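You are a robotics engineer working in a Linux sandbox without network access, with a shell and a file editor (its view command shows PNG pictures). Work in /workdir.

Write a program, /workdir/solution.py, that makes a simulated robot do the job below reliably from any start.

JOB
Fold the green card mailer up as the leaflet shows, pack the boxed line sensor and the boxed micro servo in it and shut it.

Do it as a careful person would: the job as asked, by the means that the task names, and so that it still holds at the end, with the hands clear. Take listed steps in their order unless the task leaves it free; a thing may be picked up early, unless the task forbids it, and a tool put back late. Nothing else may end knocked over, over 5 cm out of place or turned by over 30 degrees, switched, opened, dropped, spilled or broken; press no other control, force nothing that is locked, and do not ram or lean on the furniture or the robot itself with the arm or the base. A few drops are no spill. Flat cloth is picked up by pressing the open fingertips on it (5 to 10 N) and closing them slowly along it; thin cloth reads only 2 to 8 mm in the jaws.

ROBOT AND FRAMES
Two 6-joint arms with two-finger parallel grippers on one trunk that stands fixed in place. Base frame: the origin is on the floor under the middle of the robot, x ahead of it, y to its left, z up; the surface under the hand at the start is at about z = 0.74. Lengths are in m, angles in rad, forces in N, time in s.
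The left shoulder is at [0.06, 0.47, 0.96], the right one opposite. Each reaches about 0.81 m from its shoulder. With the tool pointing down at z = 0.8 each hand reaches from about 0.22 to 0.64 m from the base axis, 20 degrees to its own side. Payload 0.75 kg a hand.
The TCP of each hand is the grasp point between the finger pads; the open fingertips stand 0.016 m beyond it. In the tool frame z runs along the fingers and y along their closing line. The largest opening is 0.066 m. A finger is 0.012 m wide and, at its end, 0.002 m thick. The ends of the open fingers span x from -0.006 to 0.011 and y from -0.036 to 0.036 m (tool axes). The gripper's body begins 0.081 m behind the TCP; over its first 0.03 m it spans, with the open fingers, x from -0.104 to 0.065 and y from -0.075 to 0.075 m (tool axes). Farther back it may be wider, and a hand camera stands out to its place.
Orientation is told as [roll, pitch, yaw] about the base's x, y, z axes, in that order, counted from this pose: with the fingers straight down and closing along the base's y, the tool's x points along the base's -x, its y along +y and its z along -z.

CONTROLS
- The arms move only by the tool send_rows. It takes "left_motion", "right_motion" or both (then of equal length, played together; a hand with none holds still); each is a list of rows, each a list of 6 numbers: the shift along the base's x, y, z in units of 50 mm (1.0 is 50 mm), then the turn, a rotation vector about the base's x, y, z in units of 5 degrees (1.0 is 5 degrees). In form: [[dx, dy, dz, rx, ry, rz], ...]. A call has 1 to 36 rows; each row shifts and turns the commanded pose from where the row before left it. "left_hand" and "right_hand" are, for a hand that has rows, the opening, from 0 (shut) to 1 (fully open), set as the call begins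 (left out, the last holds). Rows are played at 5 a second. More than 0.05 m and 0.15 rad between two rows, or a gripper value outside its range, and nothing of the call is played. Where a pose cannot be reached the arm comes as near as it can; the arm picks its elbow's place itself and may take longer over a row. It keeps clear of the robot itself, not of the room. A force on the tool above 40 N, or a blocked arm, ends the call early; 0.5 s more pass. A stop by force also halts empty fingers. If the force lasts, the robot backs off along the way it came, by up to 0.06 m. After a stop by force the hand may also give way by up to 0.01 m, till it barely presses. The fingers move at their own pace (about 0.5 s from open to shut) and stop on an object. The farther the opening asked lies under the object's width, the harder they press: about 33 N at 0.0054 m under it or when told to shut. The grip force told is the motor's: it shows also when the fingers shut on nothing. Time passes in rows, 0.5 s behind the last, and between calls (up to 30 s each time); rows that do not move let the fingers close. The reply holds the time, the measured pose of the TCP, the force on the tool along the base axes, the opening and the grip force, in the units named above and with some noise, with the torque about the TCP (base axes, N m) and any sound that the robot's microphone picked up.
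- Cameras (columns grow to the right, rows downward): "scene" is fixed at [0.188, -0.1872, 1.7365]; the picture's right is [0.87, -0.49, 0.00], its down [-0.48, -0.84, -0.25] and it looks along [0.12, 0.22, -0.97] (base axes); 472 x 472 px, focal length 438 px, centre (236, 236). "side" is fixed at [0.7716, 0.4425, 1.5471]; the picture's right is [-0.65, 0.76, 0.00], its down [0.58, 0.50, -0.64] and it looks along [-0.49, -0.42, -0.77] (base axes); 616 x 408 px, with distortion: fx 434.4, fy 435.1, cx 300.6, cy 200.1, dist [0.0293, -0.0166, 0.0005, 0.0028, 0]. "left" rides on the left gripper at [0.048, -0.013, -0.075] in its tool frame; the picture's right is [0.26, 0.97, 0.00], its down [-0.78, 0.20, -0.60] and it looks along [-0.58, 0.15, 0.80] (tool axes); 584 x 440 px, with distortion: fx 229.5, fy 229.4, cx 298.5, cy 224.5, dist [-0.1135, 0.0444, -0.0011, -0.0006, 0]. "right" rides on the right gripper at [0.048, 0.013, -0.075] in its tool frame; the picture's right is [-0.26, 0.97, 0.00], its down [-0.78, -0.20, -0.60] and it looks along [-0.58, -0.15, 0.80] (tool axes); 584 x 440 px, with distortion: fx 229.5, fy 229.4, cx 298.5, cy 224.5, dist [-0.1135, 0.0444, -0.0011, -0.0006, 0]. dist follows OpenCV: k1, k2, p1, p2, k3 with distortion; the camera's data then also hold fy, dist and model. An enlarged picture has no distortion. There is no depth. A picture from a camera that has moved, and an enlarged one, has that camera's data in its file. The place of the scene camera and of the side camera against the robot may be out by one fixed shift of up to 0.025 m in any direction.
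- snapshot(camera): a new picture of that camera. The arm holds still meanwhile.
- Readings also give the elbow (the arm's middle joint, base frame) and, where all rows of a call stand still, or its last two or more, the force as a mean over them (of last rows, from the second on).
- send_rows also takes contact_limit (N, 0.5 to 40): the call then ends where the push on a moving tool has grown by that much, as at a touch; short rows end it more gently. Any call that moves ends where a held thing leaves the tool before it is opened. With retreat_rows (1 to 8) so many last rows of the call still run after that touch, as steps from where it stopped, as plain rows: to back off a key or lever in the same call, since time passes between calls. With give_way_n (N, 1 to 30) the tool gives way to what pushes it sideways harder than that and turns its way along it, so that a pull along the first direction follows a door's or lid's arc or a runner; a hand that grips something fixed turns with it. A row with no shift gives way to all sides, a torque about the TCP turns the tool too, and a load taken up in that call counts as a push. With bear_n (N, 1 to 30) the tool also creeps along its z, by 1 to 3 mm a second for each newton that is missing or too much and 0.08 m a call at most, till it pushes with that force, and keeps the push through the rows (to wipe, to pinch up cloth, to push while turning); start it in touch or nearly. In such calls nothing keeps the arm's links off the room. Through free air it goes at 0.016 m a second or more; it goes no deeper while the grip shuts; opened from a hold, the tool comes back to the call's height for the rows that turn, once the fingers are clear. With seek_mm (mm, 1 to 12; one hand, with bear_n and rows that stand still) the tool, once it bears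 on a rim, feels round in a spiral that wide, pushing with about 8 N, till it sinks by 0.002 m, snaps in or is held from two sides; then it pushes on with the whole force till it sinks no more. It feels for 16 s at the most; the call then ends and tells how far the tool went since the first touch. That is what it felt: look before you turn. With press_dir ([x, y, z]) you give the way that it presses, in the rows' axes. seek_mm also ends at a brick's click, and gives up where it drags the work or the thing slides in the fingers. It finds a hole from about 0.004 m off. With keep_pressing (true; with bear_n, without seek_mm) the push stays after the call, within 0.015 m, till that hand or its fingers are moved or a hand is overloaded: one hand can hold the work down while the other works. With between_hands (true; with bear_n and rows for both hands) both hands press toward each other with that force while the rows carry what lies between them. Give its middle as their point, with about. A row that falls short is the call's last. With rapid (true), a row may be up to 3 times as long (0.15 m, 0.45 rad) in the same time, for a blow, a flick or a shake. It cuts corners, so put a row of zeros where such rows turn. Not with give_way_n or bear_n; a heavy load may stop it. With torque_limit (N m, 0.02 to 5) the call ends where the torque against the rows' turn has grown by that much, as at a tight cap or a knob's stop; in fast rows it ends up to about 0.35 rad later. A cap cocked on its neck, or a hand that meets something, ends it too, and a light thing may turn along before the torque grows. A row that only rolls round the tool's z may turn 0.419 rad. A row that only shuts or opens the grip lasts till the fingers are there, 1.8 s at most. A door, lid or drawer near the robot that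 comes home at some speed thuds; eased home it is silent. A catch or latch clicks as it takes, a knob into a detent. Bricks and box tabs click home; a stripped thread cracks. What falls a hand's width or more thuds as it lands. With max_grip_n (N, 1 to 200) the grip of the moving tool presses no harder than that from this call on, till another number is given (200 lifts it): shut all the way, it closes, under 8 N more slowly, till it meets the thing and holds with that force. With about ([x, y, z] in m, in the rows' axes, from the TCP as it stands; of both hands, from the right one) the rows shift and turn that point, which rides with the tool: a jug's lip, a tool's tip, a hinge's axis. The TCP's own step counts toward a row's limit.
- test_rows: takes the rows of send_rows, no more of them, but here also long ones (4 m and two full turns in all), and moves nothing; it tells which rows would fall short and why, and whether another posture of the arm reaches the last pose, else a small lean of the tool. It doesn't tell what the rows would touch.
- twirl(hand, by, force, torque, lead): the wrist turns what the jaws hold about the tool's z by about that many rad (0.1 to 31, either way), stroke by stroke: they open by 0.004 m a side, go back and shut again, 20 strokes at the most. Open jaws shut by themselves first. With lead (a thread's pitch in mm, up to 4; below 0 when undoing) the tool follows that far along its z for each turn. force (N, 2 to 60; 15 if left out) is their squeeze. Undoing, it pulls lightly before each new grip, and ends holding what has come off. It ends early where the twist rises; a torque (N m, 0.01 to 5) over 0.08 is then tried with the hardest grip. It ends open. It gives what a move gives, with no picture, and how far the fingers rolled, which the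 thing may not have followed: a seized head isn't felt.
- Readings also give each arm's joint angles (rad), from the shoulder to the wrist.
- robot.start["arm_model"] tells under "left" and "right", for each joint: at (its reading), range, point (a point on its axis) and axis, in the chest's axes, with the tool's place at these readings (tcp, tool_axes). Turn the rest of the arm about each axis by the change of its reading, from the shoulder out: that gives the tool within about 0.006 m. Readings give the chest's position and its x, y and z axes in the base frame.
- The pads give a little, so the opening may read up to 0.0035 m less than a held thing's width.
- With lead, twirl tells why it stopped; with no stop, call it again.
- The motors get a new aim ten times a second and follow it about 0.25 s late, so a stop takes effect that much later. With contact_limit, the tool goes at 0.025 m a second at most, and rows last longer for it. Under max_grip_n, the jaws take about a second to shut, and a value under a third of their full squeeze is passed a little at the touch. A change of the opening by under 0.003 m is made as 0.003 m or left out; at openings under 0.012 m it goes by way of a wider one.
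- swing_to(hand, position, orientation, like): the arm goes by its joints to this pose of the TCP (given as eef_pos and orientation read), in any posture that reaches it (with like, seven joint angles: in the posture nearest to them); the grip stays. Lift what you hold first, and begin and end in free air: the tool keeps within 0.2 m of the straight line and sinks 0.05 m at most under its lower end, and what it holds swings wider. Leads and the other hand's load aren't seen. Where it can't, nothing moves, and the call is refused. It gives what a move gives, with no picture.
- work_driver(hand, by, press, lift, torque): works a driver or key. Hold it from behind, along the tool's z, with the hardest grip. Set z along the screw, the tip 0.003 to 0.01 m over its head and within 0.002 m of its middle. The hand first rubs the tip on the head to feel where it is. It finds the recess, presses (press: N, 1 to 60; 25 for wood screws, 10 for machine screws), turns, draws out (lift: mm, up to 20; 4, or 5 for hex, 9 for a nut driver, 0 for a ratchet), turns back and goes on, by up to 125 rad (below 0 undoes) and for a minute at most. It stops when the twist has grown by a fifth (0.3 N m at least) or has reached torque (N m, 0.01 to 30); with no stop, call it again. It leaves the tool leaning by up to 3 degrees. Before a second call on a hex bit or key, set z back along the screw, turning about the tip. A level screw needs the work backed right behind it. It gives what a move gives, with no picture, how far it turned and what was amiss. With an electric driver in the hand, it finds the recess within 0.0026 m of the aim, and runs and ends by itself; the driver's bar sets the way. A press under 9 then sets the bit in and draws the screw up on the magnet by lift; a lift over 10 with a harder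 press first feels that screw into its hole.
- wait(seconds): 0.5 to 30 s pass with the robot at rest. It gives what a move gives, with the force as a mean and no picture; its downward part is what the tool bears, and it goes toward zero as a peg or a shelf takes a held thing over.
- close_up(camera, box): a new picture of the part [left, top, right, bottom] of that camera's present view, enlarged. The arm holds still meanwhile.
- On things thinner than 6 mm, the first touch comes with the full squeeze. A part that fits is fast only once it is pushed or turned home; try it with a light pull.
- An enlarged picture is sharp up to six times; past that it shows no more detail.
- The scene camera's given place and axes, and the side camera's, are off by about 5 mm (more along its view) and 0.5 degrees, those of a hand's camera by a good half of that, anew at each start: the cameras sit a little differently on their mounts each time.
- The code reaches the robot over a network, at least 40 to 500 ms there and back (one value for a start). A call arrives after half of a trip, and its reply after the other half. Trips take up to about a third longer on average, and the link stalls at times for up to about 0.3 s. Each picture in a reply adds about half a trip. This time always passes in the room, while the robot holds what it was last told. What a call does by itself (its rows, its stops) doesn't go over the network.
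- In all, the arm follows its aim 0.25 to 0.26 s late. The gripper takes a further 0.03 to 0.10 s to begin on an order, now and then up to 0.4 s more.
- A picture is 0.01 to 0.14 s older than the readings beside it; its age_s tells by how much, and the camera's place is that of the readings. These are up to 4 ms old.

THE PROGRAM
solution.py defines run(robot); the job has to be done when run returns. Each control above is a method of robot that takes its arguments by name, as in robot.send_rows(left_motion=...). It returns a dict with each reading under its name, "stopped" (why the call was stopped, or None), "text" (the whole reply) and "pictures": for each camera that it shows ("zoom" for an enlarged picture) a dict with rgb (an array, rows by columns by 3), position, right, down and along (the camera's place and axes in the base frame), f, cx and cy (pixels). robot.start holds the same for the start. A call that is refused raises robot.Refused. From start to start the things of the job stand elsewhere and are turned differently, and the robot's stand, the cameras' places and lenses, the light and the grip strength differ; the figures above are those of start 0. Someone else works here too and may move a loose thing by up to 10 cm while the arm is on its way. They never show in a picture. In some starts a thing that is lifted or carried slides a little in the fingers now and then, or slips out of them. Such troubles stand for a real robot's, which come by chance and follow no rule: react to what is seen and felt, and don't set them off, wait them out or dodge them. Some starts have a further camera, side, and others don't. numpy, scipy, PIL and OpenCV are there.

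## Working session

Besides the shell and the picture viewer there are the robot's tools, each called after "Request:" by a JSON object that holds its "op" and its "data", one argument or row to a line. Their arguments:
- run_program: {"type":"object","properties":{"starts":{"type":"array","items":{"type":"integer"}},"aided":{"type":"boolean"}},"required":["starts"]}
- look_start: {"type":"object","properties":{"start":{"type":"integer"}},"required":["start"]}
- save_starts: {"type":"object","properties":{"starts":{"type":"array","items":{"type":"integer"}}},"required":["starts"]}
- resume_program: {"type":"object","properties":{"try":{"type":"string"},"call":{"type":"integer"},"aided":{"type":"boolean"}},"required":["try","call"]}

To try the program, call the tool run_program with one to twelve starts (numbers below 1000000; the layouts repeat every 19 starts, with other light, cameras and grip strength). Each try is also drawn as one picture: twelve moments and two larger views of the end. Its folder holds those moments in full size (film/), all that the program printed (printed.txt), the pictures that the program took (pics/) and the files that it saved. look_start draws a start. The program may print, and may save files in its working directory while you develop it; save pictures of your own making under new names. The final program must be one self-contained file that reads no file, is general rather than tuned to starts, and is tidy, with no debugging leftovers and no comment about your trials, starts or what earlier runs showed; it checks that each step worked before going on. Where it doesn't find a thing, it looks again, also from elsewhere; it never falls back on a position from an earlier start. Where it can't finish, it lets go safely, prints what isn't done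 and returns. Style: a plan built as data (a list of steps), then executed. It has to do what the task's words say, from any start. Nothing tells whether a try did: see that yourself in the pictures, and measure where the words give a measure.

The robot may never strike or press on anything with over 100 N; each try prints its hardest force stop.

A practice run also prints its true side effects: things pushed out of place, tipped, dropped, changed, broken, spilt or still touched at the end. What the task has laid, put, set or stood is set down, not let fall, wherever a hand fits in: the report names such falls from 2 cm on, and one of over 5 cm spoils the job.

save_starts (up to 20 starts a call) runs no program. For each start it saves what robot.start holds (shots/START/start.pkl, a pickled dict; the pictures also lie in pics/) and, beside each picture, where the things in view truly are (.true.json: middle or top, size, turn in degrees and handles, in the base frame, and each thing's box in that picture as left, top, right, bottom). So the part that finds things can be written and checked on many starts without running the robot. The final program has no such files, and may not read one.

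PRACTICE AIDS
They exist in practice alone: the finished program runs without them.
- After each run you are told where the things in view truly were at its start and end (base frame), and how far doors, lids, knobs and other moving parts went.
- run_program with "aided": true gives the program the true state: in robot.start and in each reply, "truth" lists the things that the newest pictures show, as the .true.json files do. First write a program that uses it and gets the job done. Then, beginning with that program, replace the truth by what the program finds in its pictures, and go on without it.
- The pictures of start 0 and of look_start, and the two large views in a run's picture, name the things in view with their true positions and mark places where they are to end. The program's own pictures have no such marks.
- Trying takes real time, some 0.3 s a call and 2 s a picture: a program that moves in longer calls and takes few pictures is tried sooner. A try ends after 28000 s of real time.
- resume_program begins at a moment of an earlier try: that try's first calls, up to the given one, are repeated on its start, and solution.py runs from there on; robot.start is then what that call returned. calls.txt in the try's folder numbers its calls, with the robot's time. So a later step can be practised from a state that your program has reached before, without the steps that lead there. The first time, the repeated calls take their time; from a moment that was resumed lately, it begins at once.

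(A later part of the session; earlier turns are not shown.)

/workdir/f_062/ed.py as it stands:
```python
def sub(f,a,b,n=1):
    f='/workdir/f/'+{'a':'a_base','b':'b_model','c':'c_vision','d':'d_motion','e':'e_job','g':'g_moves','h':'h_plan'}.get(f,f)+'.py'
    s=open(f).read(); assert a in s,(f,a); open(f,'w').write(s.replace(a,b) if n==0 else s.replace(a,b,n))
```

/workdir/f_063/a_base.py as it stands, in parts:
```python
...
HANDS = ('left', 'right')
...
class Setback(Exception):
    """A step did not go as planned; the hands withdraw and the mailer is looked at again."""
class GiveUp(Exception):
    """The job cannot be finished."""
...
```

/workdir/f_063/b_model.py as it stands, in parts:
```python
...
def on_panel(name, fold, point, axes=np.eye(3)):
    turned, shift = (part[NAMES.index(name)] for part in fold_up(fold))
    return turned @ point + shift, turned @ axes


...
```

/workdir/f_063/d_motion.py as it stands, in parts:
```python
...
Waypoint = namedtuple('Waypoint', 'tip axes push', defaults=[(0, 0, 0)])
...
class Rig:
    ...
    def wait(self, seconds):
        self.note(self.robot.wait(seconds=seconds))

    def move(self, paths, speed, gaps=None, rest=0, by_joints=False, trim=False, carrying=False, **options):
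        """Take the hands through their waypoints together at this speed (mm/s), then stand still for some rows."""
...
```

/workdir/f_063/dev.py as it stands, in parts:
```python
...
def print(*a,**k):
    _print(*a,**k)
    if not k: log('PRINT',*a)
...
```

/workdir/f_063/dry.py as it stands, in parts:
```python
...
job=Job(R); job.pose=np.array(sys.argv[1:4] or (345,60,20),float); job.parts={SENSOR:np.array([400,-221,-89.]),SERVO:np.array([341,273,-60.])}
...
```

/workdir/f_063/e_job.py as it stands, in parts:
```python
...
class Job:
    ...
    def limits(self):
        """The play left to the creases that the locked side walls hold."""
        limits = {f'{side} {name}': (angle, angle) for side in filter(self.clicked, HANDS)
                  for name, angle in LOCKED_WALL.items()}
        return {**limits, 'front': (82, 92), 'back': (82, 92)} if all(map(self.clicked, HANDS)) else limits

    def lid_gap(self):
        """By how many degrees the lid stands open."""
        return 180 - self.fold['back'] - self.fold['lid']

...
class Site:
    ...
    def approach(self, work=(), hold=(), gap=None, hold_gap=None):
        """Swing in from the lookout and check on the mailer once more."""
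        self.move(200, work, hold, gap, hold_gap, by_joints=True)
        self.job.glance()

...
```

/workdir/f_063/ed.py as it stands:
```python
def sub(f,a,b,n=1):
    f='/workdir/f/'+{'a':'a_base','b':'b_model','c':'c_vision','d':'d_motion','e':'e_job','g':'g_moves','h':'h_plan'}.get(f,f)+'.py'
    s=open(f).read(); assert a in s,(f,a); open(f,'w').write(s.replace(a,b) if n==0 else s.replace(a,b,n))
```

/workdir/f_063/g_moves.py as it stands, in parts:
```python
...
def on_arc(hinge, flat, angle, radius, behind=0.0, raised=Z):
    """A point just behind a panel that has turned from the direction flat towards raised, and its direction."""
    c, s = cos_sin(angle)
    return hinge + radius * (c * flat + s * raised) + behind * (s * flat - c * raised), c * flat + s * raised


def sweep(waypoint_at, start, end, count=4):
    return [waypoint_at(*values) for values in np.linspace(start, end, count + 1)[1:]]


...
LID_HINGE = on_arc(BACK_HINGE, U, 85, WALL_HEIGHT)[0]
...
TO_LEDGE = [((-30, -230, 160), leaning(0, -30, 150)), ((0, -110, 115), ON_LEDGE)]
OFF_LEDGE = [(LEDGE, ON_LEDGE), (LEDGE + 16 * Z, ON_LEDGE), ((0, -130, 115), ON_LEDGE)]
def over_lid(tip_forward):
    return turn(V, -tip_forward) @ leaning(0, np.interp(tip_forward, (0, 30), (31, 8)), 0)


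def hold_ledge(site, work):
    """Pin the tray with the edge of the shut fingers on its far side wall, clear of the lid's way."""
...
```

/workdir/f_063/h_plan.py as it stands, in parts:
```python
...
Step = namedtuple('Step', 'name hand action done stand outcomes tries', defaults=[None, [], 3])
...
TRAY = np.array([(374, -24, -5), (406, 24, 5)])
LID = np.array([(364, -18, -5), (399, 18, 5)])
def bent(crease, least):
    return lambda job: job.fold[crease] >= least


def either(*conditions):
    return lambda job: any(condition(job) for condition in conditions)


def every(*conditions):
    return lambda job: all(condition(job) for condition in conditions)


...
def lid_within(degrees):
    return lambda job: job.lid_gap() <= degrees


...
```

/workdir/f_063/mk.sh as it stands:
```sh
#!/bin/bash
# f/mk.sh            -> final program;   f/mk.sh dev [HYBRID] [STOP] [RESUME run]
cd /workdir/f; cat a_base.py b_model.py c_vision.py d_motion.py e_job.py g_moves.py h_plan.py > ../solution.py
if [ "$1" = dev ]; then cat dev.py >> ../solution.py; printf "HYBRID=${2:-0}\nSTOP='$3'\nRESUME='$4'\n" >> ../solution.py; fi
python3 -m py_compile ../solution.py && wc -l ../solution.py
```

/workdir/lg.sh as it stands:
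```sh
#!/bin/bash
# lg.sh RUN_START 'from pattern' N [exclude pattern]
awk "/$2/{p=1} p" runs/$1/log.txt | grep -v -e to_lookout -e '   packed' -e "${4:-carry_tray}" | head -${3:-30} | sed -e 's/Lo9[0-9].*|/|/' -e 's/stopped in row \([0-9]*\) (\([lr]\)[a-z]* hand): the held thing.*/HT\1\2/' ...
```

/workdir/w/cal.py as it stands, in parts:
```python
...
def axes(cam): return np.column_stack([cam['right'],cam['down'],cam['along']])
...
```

```bash
cd /workdir; cat /tmp/fmax.py; python3 /tmp/fmax.py 056 | head -20; cat f/margins.py; python3 f/margins.py lid; awk '$4!="close_up"{printf "%s:%s ", $1,$2} $4=="close_up"{printf "c "}' runs/063_start100/calls.txt | cut -c1-1300
```

```text
import sys,re,glob,numpy as np,collections
M=collections.defaultdict(list)
for f in sorted(glob.glob(f'/workdir/runs/{sys.argv[1]}_start*/log.txt')):
    for l in open(f):
        m=re.match(r'\s+\d+ (\w+:\d+)',l)
        if m:
            for F in re.findall(r'F\[([-\d ]+)\]',l): M[m[1]].append(np.linalg.norm([float(x) for x in F.split()]))
for k,v in sorted(M.items(),key=lambda kv:-max(kv[1]))[:14]: print(k,len(v),np.round(sorted(v)[::-1][:5]))
set_front_wall:1155 24 [34. 32. 32. 31. 30.]
roll_side:1282 26 [31.  6.  6.  6.  6.]
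raise_wing:1058 28 [31. 28. 28. 28. 27.]
crease_walls:1088 24 [28. 28. 28. 27. 26.]
crease_walls:1098 12 [28. 27. 26. 26. 26.]
raise_side:1244 50 [28. 25. 25. 24. 24.]
set_back_wall:1130 24 [28. 27. 25. 25. 25.]
set_front_wall:1160 12 [27. 27. 25. 25. 24.]
raise_wing:1060 28 [26. 25. 23. 23. 23.]
raise_side:1238 50 [26. 23. 23. 22. 22.]
raise_wing:1056 28 [26. 25. 25. 25. 25.]
raise_side:1235 50 [25. 24. 23. 23. 23.]
roll_side:1290 25 [25. 24. 23. 22. 22.]
set_back_wall:1135 12 [24. 24. 23. 23. 22.]
"""Per manoeuvre: reach margins over a grid of poses.  python3 margins.py [names]"""
import sys
want=sys.argv[1:]; sys.argv=sys.argv[:1]+['349','2','1']
src=open('/workdir/f/dry.py').read().replace("def report(before,after):","""REC={}
def report(before,after):
    for tag,qs,g,pose in LOG:
        fn=tag.split(':')[0]
        if fn in('to_lookout','drag_blank','carry_tray','pick_up','put_down','set_aside','locate','<module>') : continue
        if fn=='hold_ledge': fn='shut_lid'
        key=CUR[0] or fn
        H=turn(Z,pose[2])
        for q in qs[-1::-4]:
            for h in HANDS:
                t,A=tip_pose(h,q[h])
                if abs(t[1])<230 and t[2]<260: REC.setdefault(key,{})[(h,*np.round(t/3),*np.round(A[:,2]*20))]=(h,(t-(*pose[:2],0))@H,H.T@A,tag)
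    LOG.clear()
def report0(before,after):""")
exec(src)
def margin(rec,pose):
    H=turn(Z,pose[2]); w={}
    for h,t,A,tag in rec.values():
        t=H@t+(*pose[:2],0); A=H@A; q=joints_for(h,t,A)
        if q is None: m={'reach':-1}
        else:
            P=t+(BODY-TCP_TO_TIP)@A.T
            m={'J2':1.222-q[1],'J3':q[2]-.4,'J6':3.05-abs(q[5]),'J4':3.05-abs(q[3]),'J5':2.2-q[4],'q4':q[4]-.15,'plate':(np.maximum(P[:,0]-177,P[:,2]-93).min()-14)/200}
        for k,v in m.items():
            if v<w.get(k,(9,))[0]: w[k]=(v,tag)
    k=min(w,key=lambda k:w[k][0]); return w[k][0],k,w[k][1].split(':')[1]
for key,rec in REC.items():
    if 'right' in key or (want and not any(x in key for x in want)): continue
    near=any(x in key for x in('a wing','crease the front','back wall up'))
    xs=(325,337,349,361) if near else (365,380,395,410)
    print('==',key,len(rec))
    for x in xs:
        print(' x',x,' | '.join(' '.join('%5.2f%-5s%3s'%margin(rec,(x,y,yaw)) for yaw in(-5,5)) for y in(-20,0,20)))
sim time 979
== shut the lid 27
 x 365  0.11plate510  0.11plate510 |  0.11plate510  0.11plate510 |  0.11plate510  0.11plate510
 x 380  0.19plate510  0.18plate510 |  0.19plate510  0.18plate510 |  0.19plate510  0.17J6   516
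 x 395  0.26plate510  0.24J6   516 |  0.26plate510  0.22J6   516 |  0.26plate510  0.01J3   446
 x 410  0.34plate510  0.28J6   516 |  0.34plate510  0.09J3   446 |  0.14J3   446 -1.00reach446
1:3.7 c c 4:6.8 c c 7:10.4 c c 10:13.5 c c 13:18.4 c c 16:21.4 c c 19:26.6 c c 22:29.4 c c 25:38.8 26:40.8 c c 29:46.8 c c 32:52.5 c c c 36:58.3 c 38:62.5 c 40:66.7 c c c 44:71.9 c 46:76.2 c 48:78.6 49:80.2 50:83.0 51:85.6 52:87.0 53:88.4 54:89.6 55:93.4 c 57:97.7 c c c 61:101.4 c 63:103.6 64:104.7 65:106.1 66:109.7 67:111.1 68:112.9 69:115.3 c c c 73:120.4 c 75:122.5 76:123.7 77:126.7 78:128.7 79:132.1 80:135.7 81:139.5 c c c 85:143.1 c 87:145.2 88:146.3 89:147.7 90:149.6 91:151.0 92:152.6 93:154.5 c c c 97:163.9 98:166.1 c 100:167.9 101:170.7 102:171.8 103:173.3 104:177.1 105:185.1 106:186.9 c c c 110:197.2 111:199.4 c 113:201.2 114:204.0 115:205.8 116:208.0 117:210.6 118:212.8 119:218.1 120:220.8 121:223.1 122:225.7 123:227.6 124:231.4 125:234.2 126:235.8 127:238.8 128:246.1 c c c 132:255.7 c 134:257.5 135:260.1 136:262.7 137:264.5 138:266.5 139:279.3 140:282.3 141:284.7 142:291.3 c c c 146:295.4 c 148:297.6 149:298.8 150:300.2 151:302.8 152:304.2 153:305.8 154:307.8 c c c 158:316.3 c 160:318.3 161:320.9 162:323.5 c c c 166:327.7 167:340.4 168:344.9 169:351.3 c c c 173:357.2 c 175:359.4 176:362.4 177:366.2 178:377.0 179:378.8 180:382.2 181:386.0 c c c 185:391.7 c 187:393.9 188:396.9 189:400.5 190:411.3 191:413.1 192:416.5 193:420.3 c c c 197:425.6 c 199:427.8 200:430.8 201:434
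```

```bash
cd /workdir; cat > solution.py <<'E'
import numpy as np
def run(robot):
    s=robot.start
    for h in('left','right'): print(h,np.round(np.array(s[h+'_eef_pos'])*1000-(0,0,740),1),np.round(np.degrees(s[h+'_orientation'])),s[h+'_wrist_force'],s[h+'_grip_width'])
    print(s.get('stopped'))
    r=robot.wait(seconds=0.5)
    print([r[h+'_wrist_force'] for h in('left','right')])
E
./lg.sh 064_start102 'STEP crease the front' 8;  ./lg.sh 064_start110 'STEP crease the front' 8
```

```text
STEP crease the front and back walls 0
  141 crease_walls:1093 l[178 146 80]e[-2 -1 -4]F[-6 2 1]g27 r[-74 1 46]e[2 1 1]F[-1 -2 2]g0 M[357 13 -2]  
  143 crease_walls:1094 l[177 130 42]e[-3 0 -5]F[-5 2 2]g27 r[-74 0 15]e[2 0 1]F[-0 -2 2]g0 M[357 13 -2]  
  146 crease_walls:1095 l[180 102 22]e[0 0 1]F[-3 2 2]g27 r[-73 2 6]e[3 2 1]F[-2 -4 23]g0 M[357 14 -2]  
  148 crease_walls:1096 l[181 102 22]e[1 0 1]F[0 2 3]g2 M[357 14 -2] Lw44 
  151 crease_walls:1099 l[141 107 129]e[3 -0 -3]F[4 -3 -4]g2 M[352 14 -2]/25 F24 B8 lid4 Lw26 
  153 crease_walls:1100 l[5 113 216]e[8 4 -13]F[6 -1 -14]g3 M[330 19 1]/54 F53 B31 Lw17 Ro3 
  156 crease_walls:1101 l[133 111 138]e[1 4 -5]F[-3 1 1]g2 M[350 16 -2]/26 F26 B12 Lw25 
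STEP crease the front and back walls 0
  131 crease_walls:1093 l[178 147 84]e[-2 1 -0]F[-5 2 2]g27 r[-80 -4 44]e[-4 -4 -1]F[-1 -2 2]g0 M[351 2 -1]  
  132 crease_walls:1094 l[178 130 48]e[-2 1 1]F[-3 2 1]g27 r[-78 -3 12]e[-2 -3 -2]F[-1 -3 2]g0 M[351 2 -1]  
  135 crease_walls:1095 l[179 103 19]e[-1 1 -2]F[-4 1 2]g27 r[-74 3 6]e[2 3 1]F[-4 -6 24]g0 M[352 4 -1]  
  136 crease_walls:1096 l[180 102 20]e[0 -0 -1]F[-3 3 3]g2 M[352 4 -1] Lw43 
  138 crease_walls:1099 l[139 108 132]e[2 0 -1]F[3 -5 -4]g2 M[347 5 -1]/26 F26 B8 lid3 Lw26 
  141 crease_walls:1100 l[7 115 217]e[9 6 -11]F[7 -1 -13]g2 M[325 11 3]/54 F53 B30 Lw15 Ro3 
  143 crease_walls:1101 l[133 113 136]e[1 5 -7]F[-5 4 1]g2 M[346 7 0]/26 F26 B12 Lo3 Lw26 
```

Request:
{"op": "resume_program", "data": {
  "try": "063_start100",
  "call": 102
}}

```text
start 100: the program ran to its end; ended at 173 s after 1 calls; force stops 1, the hardest at 40 N; side effects: post box front is still touched; post box left dust is still touched; picture: runs/067_start100/film.png
truly, at the start (base frame, m): green card mailer middle [0.344, 0.042, 0.741], turned -119.0 degrees; boxed line sensor middle [0.4, -0.221, 0.748], turned -89.0 degrees; green card mailer inside top [0.348, 0.04, 0.743], turned -119.0 degrees; boxed micro servo middle [0.437, 0.369, 0.748], turned -115.0 degrees; green card mailer left front ear middle [0.329, 0.181, 0.741], turned to -0.0 degrees (shut 90.0, open 0.0); green card mailer right outer wall middle [0.284, -0.065, 0.741], turned to -0.0 degrees (shut 90.0, open 0.0); green card mailer right wall top middle [0.268, -0.094, 0.741], turned to 0.0 degrees (shut 90.0, open 0.0); green card mailer front wall middle [0.272, 0.083, 0.741], turned to 0.0 degrees (shut 90.0, open 0.0); green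 card mailer left outer wall middle [0.405, 0.149, 0.741], turned to -0.0 degrees (shut 90.0, open 0.0); green card mailer right front ear middle [0.217, -0.017, 0.741], turned to -0.0 degrees (shut 90.0, open 0.0); green card mailer right inner wall middle [0.252, -0.122, 0.741], turned to 0.0 degrees (shut 90.0, open 0.0); green card mailer right back ear middle [0.36, -0.097, 0.741], turned to 0.0 degrees (shut 90.0, open 0.0); green card mailer left wall top middle [0.421, 0.178, 0.741], turned to 0.0 degrees (shut 90.0, open 0.0); green card mailer left inner wall middle [0.437, 0.206, 0.741], turned to 0.0 degrees (shut 90.0, open 0.0); green card mailer back wall middle [0.417, 0.001, 0.741], turned to -0.0 degrees (shut 90.0, open 0.0); green card mailer left back ear middle [0.472, 0.1, 0.741], turned to 0.0 degrees (shut 90.0, open 0.0)
truly, at the end (base frame, m): green card mailer middle [0.354, 0.008, 0.742], turned -86.0 degrees; boxed line sensor middle [0.4, -0.377, 0.748], turned -89.0 degrees; green card mailer inside top [0.358, 0.008, 0.743], turned -86.0 degrees; boxed micro servo middle [0.437, 0.369, 0.748], turned -115.0 degrees; green card mailer left lid wing middle [0.512, 0.117, 0.757], turned to 44.2 degrees (shut 90.0, open 0.0); green card mailer front wall middle [0.271, 0.002, 0.742], turned to 0.2 degrees (shut 90.0, open 0.0); green card mailer left back ear middle [0.428, 0.127, 0.742], turned to 0.1 degrees (shut 90.0, open 0.0); green card mailer right front ear middle [0.28, -0.112, 0.742], turned to 0.2 degrees (shut 90.0, open 0.0); green card mailer lid middle [0.519, 0.019, 0.742], turned to -0.3 degrees (shut 90.0, open 0.0); green card mailer left front ear middle [0.264, 0.115, 0.742], turned to 0.1 degrees (shut 90.0,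 open 0.0); green card mailer tuck flap middle [0.597, 0.025, 0.742], turned to 0.3 degrees (shut 90.0, open 0.0); green card mailer right outer wall middle [0.363, -0.115, 0.742], turned to 0.1 degrees (shut 90.0, open 0.0); green card mailer back wall middle [0.437, 0.013, 0.742], turned to -0.1 degrees (shut 90.0, open 0.0); green card mailer left outer wall middle [0.345, 0.13, 0.742], turned to 0.2 degrees (shut 90.0, open 0.0); green card mailer right wall top middle [0.365, -0.148, 0.742], turned to -0.1 degrees (shut 90.0, open 0.0); green card mailer left wall top middle [0.343, 0.163, 0.742], turned to -0.1 degrees (shut 90.0, open 0.0)
truly, parts that move: green card mailer left front ear turns from 90 (shut) to 0 (open) degrees: -0 at the start, -0 to 0.1 on the way, 0.1 at the end; green card mailer right outer wall turns from 90 (shut) to 0 (open) degrees: -0 at the start, -0 to 0.1 on the way, 0.1 at the end; green card mailer right wall top turns from 90 (shut) to 0 (open) degrees: 0 at the start, -0.1 to 0 on the way, -0.1 at the end; green card mailer front wall turns from 90 (shut) to 0 (open) degrees: 0 at the start, 0 to 0.2 on the way, 0.2 at the end; green card mailer left outer wall turns from 90 (shut) to 0 (open) degrees: -0 at the start, -0 to 0.2 on the way, 0.2 at the end; green card mailer right front ear turns from 90 (shut) to 0 (open) degrees: -0 at the start, -0 to 0.2 on the way, 0.2 at the end; green card mailer right inner wall turns from 90 (shut) to 0 (open) degrees: 0 at the start, 0 to 0.2 on the way, 0.1 at the end; green card mailer right back ear turns from 90 (shut) to 0 (open) degrees: 0 at the start, -0.1 to 0.1 on the way, 0.1 at the end
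left [519.5 127.4  30.6] [  46.   -1. -178.] [0.2, 0.1, 1.4] 0.0019
right [271.5  -4.2  18.2] [ -4. -39. 102.] [0.9, 0.1, 0.4] 0.0
stopped in row 1 (right hand): the force on the tool passed its limit at 40 N (the readings are from after the stop); the commanded pose is now the measured one
[[-0.2, 0.7, 0.6], [0.5, 0.2, 0.4]]
```

Request:
{"op": "resume_program", "data": {
  "try": "063_start100",
  "call": 101
}}

```text
start 100: the program ran to its end; ended at 172 s after 1 calls; force stops 0; side effects: post box front is still touched; picture: runs/068_start100/film.png
truly, at the start (base frame, m): green card mailer middle [0.344, 0.042, 0.741], turned -119.0 degrees; boxed line sensor middle [0.4, -0.221, 0.748], turned -89.0 degrees; green card mailer inside top [0.348, 0.04, 0.743], turned -119.0 degrees; boxed micro servo middle [0.437, 0.369, 0.748], turned -115.0 degrees; green card mailer left front ear middle [0.329, 0.181, 0.741], turned to -0.0 degrees (shut 90.0, open 0.0); green card mailer right outer wall middle [0.284, -0.065, 0.741], turned to -0.0 degrees (shut 90.0, open 0.0); green card mailer right wall top middle [0.268, -0.094, 0.741], turned to 0.0 degrees (shut 90.0, open 0.0); green card mailer front wall middle [0.272, 0.083, 0.741], turned to 0.0 degrees (shut 90.0, open 0.0); green card mailer left outer wall middle [0.405, 0.149, 0.741], turned to -0.0 degrees (shut 90.0, open 0.0); green card mailer right front ear middle [0.217, -0.017, 0.741], turned to -0.0 degrees (shut 90.0, open 0.0); green card mailer right inner wall middle [0.252, -0.122, 0.741], turned to 0.0 degrees (shut 90.0, open 0.0); green card mailer right back ear middle [0.36, -0.097, 0.741], turned to 0.0 degrees (shut 90.0, open 0.0); green card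 mailer left wall top middle [0.421, 0.178, 0.741], turned to 0.0 degrees (shut 90.0, open 0.0); green card mailer left inner wall middle [0.437, 0.206, 0.741], turned to 0.0 degrees (shut 90.0, open 0.0); green card mailer back wall middle [0.417, 0.001, 0.741], turned to -0.0 degrees (shut 90.0, open 0.0); green card mailer left back ear middle [0.472, 0.1, 0.741], turned to 0.0 degrees (shut 90.0, open 0.0)
truly, at the end (base frame, m): green card mailer middle [0.354, 0.008, 0.741], turned -86.0 degrees; boxed line sensor middle [0.4, -0.377, 0.748], turned -89.0 degrees; green card mailer inside top [0.358, 0.008, 0.743], turned -86.0 degrees; boxed micro servo middle [0.437, 0.369, 0.748], turned -115.0 degrees; green card mailer front wall middle [0.271, 0.002, 0.741], turned to 0.0 degrees (shut 90.0, open 0.0); green card mailer left lid wing middle [0.512, 0.116, 0.757], turned to 46.3 degrees (shut 90.0, open 0.0); green card mailer left back ear middle [0.428, 0.127, 0.742], turned to 0.1 degrees (shut 90.0, open 0.0); green card mailer right front ear middle [0.28, -0.111, 0.742], turned to 0.2 degrees (shut 90.0, open 0.0); green card mailer lid middle [0.519, 0.02, 0.742], turned to 0.0 degrees (shut 90.0, open 0.0); green card mailer left front ear middle [0.264, 0.115, 0.742], turned to 0.0 degrees (shut 90.0, open 0.0); green card mailer tuck flap middle [0.597, 0.025, 0.742], turned to 0.3 degrees (shut 90.0, open 0.0); green card mailer right outer wall middle [0.363, -0.115, 0.742], turned to 0.0 degrees (shut 90.0, open 0.0); green card mailer back wall middle [0.437, 0.014, 0.742], turned to -0.0 degrees (shut 90.0, open 0.0); green card mailer left outer wall middle [0.345, 0.13, 0.742], turned to 0.0 degrees (shut 90.0, open 0.0); green card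 mailer right wall top middle [0.365, -0.148, 0.742], turned to -0.1 degrees (shut 90.0, open 0.0); green card mailer left wall top middle [0.343, 0.163, 0.742], turned to -0.1 degrees (shut 90.0, open 0.0)
truly, parts that move: green card mailer left front ear turns from 90 (shut) to 0 (open) degrees: -0 at the start, -0 to -0 on the way, 0 at the end; green card mailer right outer wall turns from 90 (shut) to 0 (open) degrees: -0 at the start, -0 to -0 on the way, 0 at the end; green card mailer right wall top turns from 90 (shut) to 0 (open) degrees: 0 at the start, -0.1 to 0 on the way, -0.1 at the end; green card mailer front wall turns from 90 (shut) to 0 (open) degrees: 0 at the start, 0 to 0.2 on the way, 0 at the end; green card mailer left outer wall turns from 90 (shut) to 0 (open) degrees: -0 at the start, -0 to -0 on the way, 0 at the end; green card mailer right front ear turns from 90 (shut) to 0 (open) degrees: -0 at the start, -0 to 0.2 on the way, 0.2 at the end; green card mailer right inner wall turns from 90 (shut) to 0 (open) degrees: 0 at the start, 0 to 0.2 on the way, 0.1 at the end; green card mailer right back ear turns from 90 (shut) to 0 (open) degrees: 0 at the start, -0.1 to 0.1 on the way, 0.1 at the end
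left [519.5 127.5  30.8] [  46.   -1. -178.] [-2.8, 2.0, 2.5] 0.0269
right [270.6  -4.8  17.7] [ -5. -39. 102.] [-4.3, -7.9, 24.5] 0.0
None
[[-4.1, 2.2, 1.5], [-3.8, -7.1, 24.8]]
```

```bash
cd /workdir; for l in 2 3 4; do echo "-- crease_walls move $l"; for r in runs/056_* runs/057_* runs/062_* runs/064_*; do [ -f $r/log.txt ] && awk -v k=$l '/STEP crease the front/{p=1;n=0} p&&/crease_walls/{n++; if(n==k){print; p=0}}' $r/log.txt; done | grep -o 'r\[.*g0' | sed -e 's/g0//' | tr '\n' ' ' ; echo; done | head -4
```

```text
-- crease_walls move 2
r[-70 -1 14]e[6 -1 0]F[-2 -2 2] r[-76 -4 13]e[-0 -4 -1]F[-1 -2 1] r[-75 -0 15]e[1 -0 1]F[-1 -2 2] r[-76 0 14]e[0 0 -0]F[-1 -2 2] r[-72 -4 14]e[4 -4 -0]F[-2 -3 2] r[-75 -2 14]e[1 -2 -0]F[-1 -3 2] r[-76 0 14]e[-0 0 0]F[-1 -3 2] r[-75 -2 13]e[1 -2 -1]F[-1 -3 2] r[-79 -4 11]e[-3 -4 -3]F[-1 -2 3] r[-75 -1 15]e[1 -1 1]F[-1 -2 3] r[-76 0 14]e[-0 0 -0]F[-1 -2 3] r[-76 -2 14]e[0 -2 -0]F[0 -3 2] r[-74 -2 15]e[1 -2 1]F[-1 -2 2] r[-75 -2 13]e[1 -2 -1]F[-2 -1 2] r[-75 -2 13]e[1 -2 -1]F[-1 -2 2] r[-75 -2 14]e[1 -2 0]F[-1 -2 4] r[-76 1 13]e[-0 1 -1]F[-1 -3 5] r[-78 -0 16]e[-2 -0 2]F[-1 -3 2] r[-75 -1 14]e[1 -1 0]F[-1 -4 2] r[-77 -0 14]e[-1 -0 0]F[-1 -2 2] r[-74 0 15]e[2 0 1]F[-2 -2 2] r[-77 -1 16]e[-1 -1 2]F[-2 -3 3] r[-75 -0 13]e[1 0 -1]F[-2 -4 3] r[-76 -4 13]e[1 -4 -1]F[-2 -3 2] r[-73 0 13]e[3 1 -1]F[-2 -3 2] r[-74 -1 14]e[2 -1 -0]F[-1 -3 2] r[-73 -1 14]e[3 -0 -0]F[-2 -3 2] r[-77 -1 14]e[-1 -1 0]F[-0 -2 2] r[-76 -1 13]e[0 -1 -1]F[-1 -3 1] r[-76 -1 14]e[-0 -1 0]F[-1 -2 2] r[-76 -2 14]e[0 -2 0]F[-3 -3 1] r[-74 -0 14]e[2 0 0]F[-2 -4 1] r[-75 -2 13]e[1 -2 -1]F[-2 -2 3] r[-78 1 14]e[-2 1 -0]F[-0 -1 3] r[-75 -5 9]e[1 -5 -5]F[-2 -2 3] r[-77 -1 13]e[-1 -1 -1]F[-1 -2 2] r[-74 -0 16]e[2 0 2]F[-2 -3 3] r[-76 0 15]e[-0 0 1]F[-1 -3 5] r[-76 -1 14]e[0 -1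 -0]F[-2 -3 2] r[-77 2 15]e[-1 1 1]F[-1 -3 4] r[-72 1 14]e[4 1 -0]F[-1 -3 4] r[-76 -2 14]e[0 -2 -0]F[-1 -3 2] r[-75 0 16]e[1 0 2]F[-2 -3 3] r[-75 0 17]e[1 0 3]F[-2 -3 2] r[-74 0 15]e[2 0 1]F[-0 -2 2] r[-78 -3 12]e[-2 -3 -2]F[-1 -3 2] 
-- crease_walls move 3
r[-73 2 8]e[3 2 3]F[-1 -2 20] r[-73 3 8]e[3 3 3]F[-5 -10 26] r[-74 1 6]e[2 1 1]F[-3 -6 23] r[-75 1 7]e[1 1 2]F[-4 -7 25] r[-73 2 8]e[3 2 3]F[-4 -9 26] r[-74 1 6]e[2 1 1]F[-1 -3 19] r[-75 3 7]e[1 3 2]F[-5 -8 26] r[-74 2 7]e[2 3 2]F[-4 -7 26] r[-75 1 5]e[1 1 0]F[-4 -7 24] r[-75 2 7]e[1 2 2]F[-3 -8 24] r[-75 2 7]e[1 2 2]F[-3 -5 23] r[-75 1 8]e[1 1 3]F[-4 -8 24] r[-74 2 8]e[2 2 3]F[-4 -7 23] r[-75 4 8]e[1 4 3]F[-5 -8 29] r[-74 2 7]e[1 2 2]F[-3 -4 24] r[-75 1 6]e[1 1 1]F[-5 -8 26] r[-75 3 6]e[0 3 1]F[-3 -7 26] r[-76 2 7]e[-0 2 2]F[-5 -7 23] r[-72 3 8]e[3 3 3]F[-3 -4 24] r[-76 2 6]e[0 2 1]F[-4 -4 22] r[-73 2 8]e[3 3 3]F[-2 -1 19] r[-79 3 8]e[-3 3 3]F[-6 -7 26] r[-77 3 8]e[-1 3 3]F[-5 -9 26] r[-72 1 7]e[4 2 2]F[-1 -4 23] r[-72 2 8]e[3 2 3]F[-2 -1 19] r[-74 1 7]e[2 1 2]F[-2 -7 23] r[-74 2 6]e[1 2 1]F[-2 -5 21] r[-76 3 8]e[-0 3 3]F[-4 -6 25] r[-74 1 6]e[2 1 1]F[-2 -3 19] r[-74 2 7]e[2 2 2]F[-3 -5 22] r[-74 1 8]e[2 1 3]F[-4 -9 26] r[-74 1 6]e[2 1 1]F[-4 -8 23] r[-75 2 6]e[1 2 1]F[-5 -6 24] r[-77 3 8]e[-1 3 3]F[-5 -7 24] r[-73 1 8]e[3 1 3]F[-3 -7 26] r[-75 2 7]e[1 2 2]F[-3 -5 22] r[-75 1 7]e[1 1 2]F[-3 -9 27] r[-78 4 7]e[-2 4 2]F[-4 -4 25] r[-74 3 8]e[1 3 3]F[-4 -7 25] r[-77 3 8]e[-1 3 3]F[-4 -6 26] r[-78 5 8]e[-2 5 3]F[-3 -2 23] r[-74 1 6]e[2 1 1]F[-3 -7 24] r[-75 1 7]e[1 1 2]F[-3 -4 20] r[-75 2 8]e[1 2 3]F[-2 -4 23] r[-73 2 6]e[3 2 1]F[-2 -4 23] r[-74 3 6]e[2 3 1]F[-4 -6 24] 
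```

```bash
cd /workdir/f; cat > /tmp/e1.py <<'E'
from ed import sub
sub('g','''def crease_tuck(site):
    """Take the tuck flap in the fork of the fingers from above and turn it forwards."""
    fold = site.job.fold
    edge = on_panel('tuck', fold, (271, 0, 0))[0]
    crease = on_panel('tuck', {**fold, 'lid': 87 - fold['back']}, (217.4, 0, 0))[0]

    def fork(angle, radius=12):
        return Waypoint(on_arc(crease, Z, max(angle - 8, 0), radius, 0, -U)[0], over_lid(angle))

    site.approach([((-20, 170, 250), over_lid(15)), (edge + (0, 10, 40), over_lid(0))], TO_LEDGE, 60, 0)
    hold_ledge(site, [(edge + 14 * Z, over_lid(0))])
    site.move(80, [fork(0)])
    site.move(50, [fork(0), fork(12), fork(40)], gap=7, rest=1)
    site.move(60, [fork(65), fork(88)], rest=10)
    site.move(100, [fork(65), fork(44)])
    site.move(100, [fork(44, 70)], gap=24, rest=1)
    site.move(150, [fork(44, 85), ((-20, 150, 240), over_lid(20))], OFF_LEDGE)
''','''def reopen_lid(site):
    """Hook the shut fingers under the edge of the tuck flap and push the lid back past upright."""
    u, _, z = on_panel('tuck', site.job.fold, (271, 0, 0))[0] - LID_HINGE
    start, radius = np.degrees(np.arctan2(z, -u)), np.hypot(u, z) - 20

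    def hooking(angle, radius):
        return Waypoint(on_arc(LID_HINGE, -U, angle, radius)[0], over_lid(np.interp(angle, (20, 70), (62, 48))))

    below = hooking(start - 12, radius)
    outside = Waypoint(below.tip - 45 * below.axes[:, 2], below.axes)
    site.approach([((-70, 170, 220), over_lid(40)), (outside.tip + (-5, 20, 50), outside.axes)], TO_LEDGE, 0, 0)
    hold_ledge(site, [outside])
    site.move(60, [below])
    site.move(60, sweep(hooking, (start - 12, radius), (116, 132), 6), rest=10)
    site.move(100, [hooking(95, 132), hooking(55, 140)])
    site.move(150, [((-40, 150, 220), over_lid(30))], OFF_LEDGE)


def crease_tuck(site):
    """Take the tuck flap in the fork of the fingers and turn it forwards."""
    fold = site.job.fold
    slant = np.clip(90 - site.job.lid_gap() + fold['tuck'], 0, 45)
    crease = on_panel('tuck', {**fold, 'lid': 87 - fold['back']}, (217.4, 0, 0))[0]

    def fork(angle, radius=12):
        return Waypoint(on_arc(crease, Z, max(angle - 8, 0), radius, 0, -U)[0], over_lid(angle))

    def in_line(beyond, aside=0):
        return Waypoint(on_panel('tuck', fold, (271 + beyond, aside, 0))[0], over_lid(slant))

    site.approach([((-20, 170, 250), over_lid(15)), in_line(40, 10)], TO_LEDGE, 60, 0)
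    hold_ledge(site, [in_line(14)])
    site.move(80, [fork(slant)])
    site.move(50, [fork(slant), fork(slant + 12), fork(40 + slant / 2)], gap=7, rest=1)
    site.move(60, [fork(70), fork(98)], rest=10)
    site.move(100, [fork(72), fork(52)])
    site.move(100, [fork(52, 70)], gap=24, rest=1)
    site.move(150, [fork(52, 85), ((-20, 150, 240), over_lid(20))], OFF_LEDGE)
''')
sub('g',"raise GiveUp('something keeps the lid from going home')","raise Setback('something keeps the lid from going home')")
sub('c',"""        if fold['lid'] > 70:
            self.limits['tuck'] = (88, 88)""","""        if tucked_in(fold):
            self.limits.update(lid=(60, 100), tuck=(88, 88))""")
sub('c',"""def outlines(fold):""","""def tucked_in(fold):
    return fold['tuck'] > 80


def outlines(fold):""")
sub('h',"""    *[Step(f'turn the {side} wing in', side, set_wing, either(bent(f'{side} wing', 82), lid_within(60)), TRAY,
           [{f'{side} wing': 89}]) for side in HANDS],
    Step('crease the tuck flap', None, crease_tuck, either(bent('tuck', 28), lid_within(60)), LID, [{'tuck': 40}]),
    Step('shut the lid', None, shut_lid, lid_within(22), LID, [{'lid': 90, 'tuck': 88}, {'lid': 54, 'tuck': 60}]),
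    Step('press the lid home', None, press_lid,
         either(lid_within(7), every(lid_within(10), tried('press the lid home', 2))), None, [{'lid': 90}]),
""","""    Step('open a half-shut lid again', None, reopen_lid, either(lambda job: job.lid_gap() > 74, flap_in), None,
         [{'lid': 4, 'tuck': 40}], 6),
    *[Step(f'turn the {side} wing in', side, set_wing, either(bent(f'{side} wing', 82), flap_in), TRAY,
           [{f'{side} wing': 89}]) for side in HANDS],
    Step('crease the tuck flap', None, crease_tuck,
         either(bent('tuck', 40), every(bent('tuck', 30), tried('crease the tuck flap', 4))), LID, [{'tuck': 46}], 5),
    Step('shut the lid', None, shut_lid, flap_in, LID, LID_OUTCOMES, 5),
    Step('press the lid home', None, press_lid,
         either(lid_within(7), every(lid_within(10), tried('press the lid home', 2))), None, LID_OUTCOMES),
""")
sub('h',"""def tried(name, times):""","""def flap_in(job):
    return tucked_in(job.fold)


def tried(name, times):""")
sub('h',"""PLAN = [
""","""LID_OUTCOMES = [{'lid': 90, 'tuck': 88}, {'lid': 54, 'tuck': 50}, {'lid': 80, 'tuck': 30}]
PLAN = [
""")
E
PYTHONPATH=. python3 /tmp/e1.py; cat dry.py t_look.py; cat /tmp/dbg.py; cd ..; f/mk.sh; python3 f/margins.py tuck
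```

```text
"""Kinematic dry run of the plan: python3 f/dry.py [x y yaw]"""
import sys,pickle,os
for f in('a_base','b_model','c_vision','d_motion','e_job','g_moves','h_plan'): exec(compile(open(f'/workdir/f/{f}.py').read(),f,'exec'))
from scipy.spatial import cKDTree
BOX={'rail':((-20,25),(-65,65),(-111,-81)),'body':((-28,28),(-25,25),(-260,-111)),'d405':((-104,-20),(-22,22),(-130,-81)),'pod':((25,65),(-28,28),(-100,-72))}
def boxpts(x,y,z,n=4): return np.array([(a,b,c) for a in np.linspace(*x,n) for b in np.linspace(*y,n+2) for c in np.linspace(*z,3)])
BODY=np.vstack([boxpts(*b) for b in BOX.values()])
def grip_pts(g): return np.vstack([BODY]+[[(x,s*(g/2+y),15.6-d) for x in(-1.3-min(d*.38,24),8.45+min(d*.38,24)) for y in(d*.115,1.3+min(d*.34,38))] for s in(1,-1) for d in(0,10,25,45,70,97)])
G=np.array([(a,b,0) for a in np.arange(-114,280,6.) for b in np.arange(-222,222,6.)]); own=panel_at(G); PO=np.r_[own[own>=0],RIM.owner]; PL=np.vstack([G[own>=0],RIM.point])
def card_gap(h,q,g,X):
    t,R=tip_pose(h,q); X=(X-t)@R+TCP_TO_TIP; out={}
    for k,b in BOX.items():
        b=np.array(b); d=np.linalg.norm(np.maximum(0,np.maximum(b[:,0]-X,X-b[:,1])),axis=1); out[h[0]+k+'-'+NAMES[PO[d.argmin()]]]=d.min()
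    dd=15.6-X[:,2]; y=np.abs(X[:,1])-g/2; d=np.maximum(np.maximum(np.abs(X[:,0]-3.6)-4.9-np.minimum(.38*dd,24),np.maximum(-dd,dd-100)),np.maximum(.115*dd-y,y-1.3-np.minimum(.34*dd,38)))
    out[h[0]+'finger-'+NAMES[PO[d.argmin()]]]=d.min(); return out
class R:
    class Refused(Exception): pass
    start=pickle.load(open('/workdir/shots/7/start.pkl','rb'))
LOG=[]; T=[0]; GAP=dict(WIDE_OPEN)
def play(s,targets,carrying,options):
    count=max(map(len,targets.values()))
    fr=sys._getframe(1)
    while fr.f_code.co_name in('move','approach','make_up'): fr=fr.f_back
    for h in HANDS: GAP[h]=options.get(h+'_hand',GAP[h]/66.6)*66.6
    LOG.append((f'{fr.f_code.co_name}:{fr.f_lineno}',[{h:(targets[h][i] if h in targets else s.arms[h].target())[:6] for h in HANDS} for i in range(count)],dict(GAP),job.pose.copy())); T[0]+=count*.2+.7
    for h in targets:
        a=s.arms[h]; a.aim=targets[h][-1]; a.joints=a.aim[:6]; t,a.axes=tip_pose(h,a.joints); a.tcp=t-a.axes@TCP_TO_TIP; a.gap=max(GAP[h],1.7)
        if fr.f_code.co_name=='grip' and GAP[h]==0: a.gap=fr.f_locals['part'].size[1]-1
Rig.play=play; Rig.wait=lambda s,t:T.__setitem__(0,T[0]+t); Job.glance=lambda s:None; Job.follow=lambda s,b:None; Rig.look=lambda *a:None
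def find_part(view,part,*a,**k): return job.parts[part]
def report(before,after):
    for k,(tag,qs,g,pose) in enumerate(LOG):
        w={'table':999,'plate':999,'hands':999,'q4':9,'lim':9}; gaps={}; fold=before if k<2 else after if k>=len(LOG)-2 else None
        if fold: X=carried(fold_up(fold),PO,PL)@turn(Z,pose[2]).T+(*pose[:2],0)
        for q in qs:
            P={}
            for h in HANDS:
                t,A=tip_pose(h,q[h]); P[h]=t+(grip_pts(g[h])-TCP_TO_TIP)@A.T
                w['table']=min(w['table'],P[h][:288,2].min()); w['plate']=min(w['plate'],np.maximum(P[h][:,0]-177,P[h][:,2]-93).min()); w['q4']=min(w['q4'],q[h][4])
                w['lim']=min(w['lim'],(q[h]-[-3,-1.815,0.45,-3.05,-1.83,-3.05]).min(),([3,1.27,3.107,3.05,2.2,3.05]-q[h]).min())
                if fold:
                    for a,v in card_gap(h,q[h],g[h],X).items(): gaps[a]=min(gaps.get(a,99),v)
            w['hands']=min(w['hands'],cKDTree(P['left']).query(P['right'])[0].min())
        bad=[f'{a}={v:.2f}' for a,v in w.items() if v<{'table':9,'plate':26,'hands':20,'q4':.22,'lim':.1}[a]]+[f'{a}={v:.0f}' for a,v in gaps.items() if v<((6 if k<2 else -9) if 'finger' in a else 12)]
        if bad: print('   ',tag,*bad)
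    LOG.clear()
def survey(s,expected=None,*_):
    before=dict(s.fold); s.fold={**s.fold,**(expected or {})}
    if 'front ear in' in CUR[0]: s.fold.update(front=80,back=81)
    pass; s.to_lookout(); report(before,s.fold); T[0]+=3
    if CUR[0].startswith('pack'): p=SERVO if 'servo' in CUR[0] else SENSOR; s.packed[p]=np.array([-14.,p.berth,15])
    if CUR[0].startswith('move the'): p=SERVO if 'servo' in CUR[0] else SENSOR; s.packed[p]=np.array([4.,p.berth,0])
    if 'aside' in CUR[0]: p=SERVO if 'servo' in CUR[0] else SENSOR; s.parts[p][1]=375*np.sign(s.parts[p][1])
    for h in HANDS: s.clicks[h]+=2*(h in CUR[0] and 'click' in CUR[0])
    if os.environ.get('ST') and 'raise the' in CUR[0]: s.fold.update(zip([CUR[0].split()[2]+x for x in(' outer',' top',' inner')],map(float,os.environ['ST'].split())))
    if 'front wall up' in CUR[0] and len(sys.argv)>6: s.pose=np.array(sys.argv[4:7],float)
    CUR[0]=''
Job.survey=survey; Job.check_contents=lambda s:None; CUR=['']; old=Site.__init__
def init(s,*a):
    old(s,*a); st=sys._getframe(1).f_locals.get('step')
    if st: CUR[0]=st.name; print(round(T[0]),st.name) if os.environ.get('V') else None
Site.__init__=init
job=Job(R); job.pose=np.array(sys.argv[1:4] or (345,60,20),float); job.parts={SENSOR:np.array([400,-221,-89.]),SERVO:np.array([341,273,-60.])}
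job.to_lookout()
for wp in SIGHTING_POSES+[OTHER_LOOKOUT]+PART_LOOKOUTS+[LOOKOUT]: job.rig.move(both(wp),220,by_joints=True)
job.survey(); execute(job,PLAN); print('sim time',round(T[0]))
"""offline tracker test on the old look pkls"""
import pickle,glob,sys,time,os
for f in('a_base','b_model','c_vision'): exec(open(f'/workdir/f/{f}.py').read())
OLD={}
for f in('base','kin','arm','model','vis','cal'): exec(open(f'/workdir/w/{f}.py').read(),OLD)
def pin(c):
    if 'dist' not in c: return c['rgb']
    K=np.array([[c['f'],0,c['cx']-.5],[0,c['fy'],c['cy']-.5],[0,0,1]]); K2=K.copy(); K2[1,1]=c['f']
    return cv2.undistort(c['rgb'],K,np.array(c['dist']),None,K2)
MAP={'front':'front','back':'back','lid':'lid','tuckflap':'tuck'}
for s,S in(('L','left'),('R','right')):
    for a,b in(('outer','outer'),('top','top'),('inner','inner'),('frontear','front ear'),('backear','back ear'),('lidwing','wing')): MAP[s+a]=f'{S} {b}'
def overlay(v,pose,fold):
    im=np.uint8(v.rgb.clip(0,255))[:,:,::-1].copy(); c=v.camera.from_mailer(pose); pl=fold_up(fold); e=v.edges(c,pl,1.8)
    for p,k in zip(c.project(carried(pl,e.owner,e.local)),e.verdict): cv2.circle(im,tuple(np.int32(p)),1,{1:(255,255,0),0:(0,255,255),-1:(0,0,255)}[k],-1)
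    return im
if __name__=='__main__':
    pose0,cal=pickle.load(open('/workdir/w/cal7.pkl','rb')); pose0=np.array([pose0[0]*1e3,pose0[1]*1e3,np.degrees(pose0[2])])
    st=pickle.load(open('/workdir/shots/7/start.pkl','rb'))['pictures']['scene']; v=View(Camera.of(st),st['rgb']); FLAT={n:0 for n in CREASES}
    t=time.time(); T=Tracker([v],(0,0,0),FLAT); T.search(); print(T.pose,time.time()-t)
    c,piv,C=sight_blank(v,T.pose,np.array([25,25,25,.01,.01,.02])); Q=turn(Z,pose0[2]); scene=c._replace(eye=Q@c.eye+[*pose0[:2],0],axes=Q@c.axes); print(scene.eye-v.camera.eye,np.sqrt(np.diag(C)))
    rng=np.random.default_rng(0); ims=[]
    for f in sorted(glob.glob('/workdir/runs/0[34][7893]_start7/look_*scene.pkl')):
        if len(sys.argv)>1 and not any(k in f for k in sys.argv[1:]): continue
        views=[]
        for cam in('left','right','scene'):
            d=pickle.load(open(f.replace('scene',cam),'rb')); p=d['r']['pictures'][cam]; p={k:(np.array(x) if isinstance(x,list) else x) for k,x in p.items()}
            if cam=='scene': views.append(View(scene,p['rgb']))
            else: views.append(View(Camera.of(OLD['hand_camera'](p,cam,np.delete(d['last'][cam+'_joint angles'],2),cal[cam])),pin(p)))
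        ang={**d['ang'],**OLD['angles'](d['r'])}; true={n:0 for n in CREASES}; true.update({MAP[k]:x for k,x in ang.items()}); tp=np.array([d['M'][0]*1e3,d['M'][1]*1e3,np.degrees(d['yaw'])])
        t=time.time(); T=Tracker(views,tp+rng.normal(0,1,3)*[6,6,3],{k:x+rng.normal(0,4) for k,x in true.items()}); q=T.fit()
        print(f[14:17],f[30:-10],f'{time.time()-t:.1f}s q={q:.2f}',np.round(T.pose-tp,1),{k:(round(true[k]),round(T.fold[k])) for k in true if abs(T.fold[k]-true[k])>6})
        ims.append(np.hstack([cv2.resize(overlay(v,T.pose,T.fold),(int(v.rgb.shape[1]*440/v.rgb.shape[0]),440)) for v in views]))
    cv2.imwrite('/tmp/m.png',np.vstack(ims[:3]))
import sys
src=open('/workdir/f/dry.py').read().replace("job.survey(); execute","""
_c=Arm.course
def course(s,w,*a,**k):
    try: return _c(s,w,*a,**k)
    except Setback:
        import traceback; traceback.print_stack(limit=5); print(job.pose,[np.round(x.tip) for x in w],[joints_for(s.hand,x.tip,x.axes) is None for x in w]); sys.exit()
Arm.course=course
job.survey(); execute""")
exec(src)
1798 ../solution.py
sim time 979
== crease the tuck flap 24
 x 365 -0.03plate485 -0.03plate485 | -0.03plate485 -0.03plate485 | -0.03plate485 -0.03plate485
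 x 380 -0.03plate485 -0.03plate485 | -0.03plate485 -0.03plate485 | -0.03plate485 -0.03plate485
 x 395 -0.03plate485 -0.03plate485 | -0.03plate485 -0.03plate485 | -0.03plate485 -0.03plate485
 x 410 -0.01plate485 -0.01plate485 | -0.01plate485 -0.01plate485 | -0.01plate485 -1.00reach481
```

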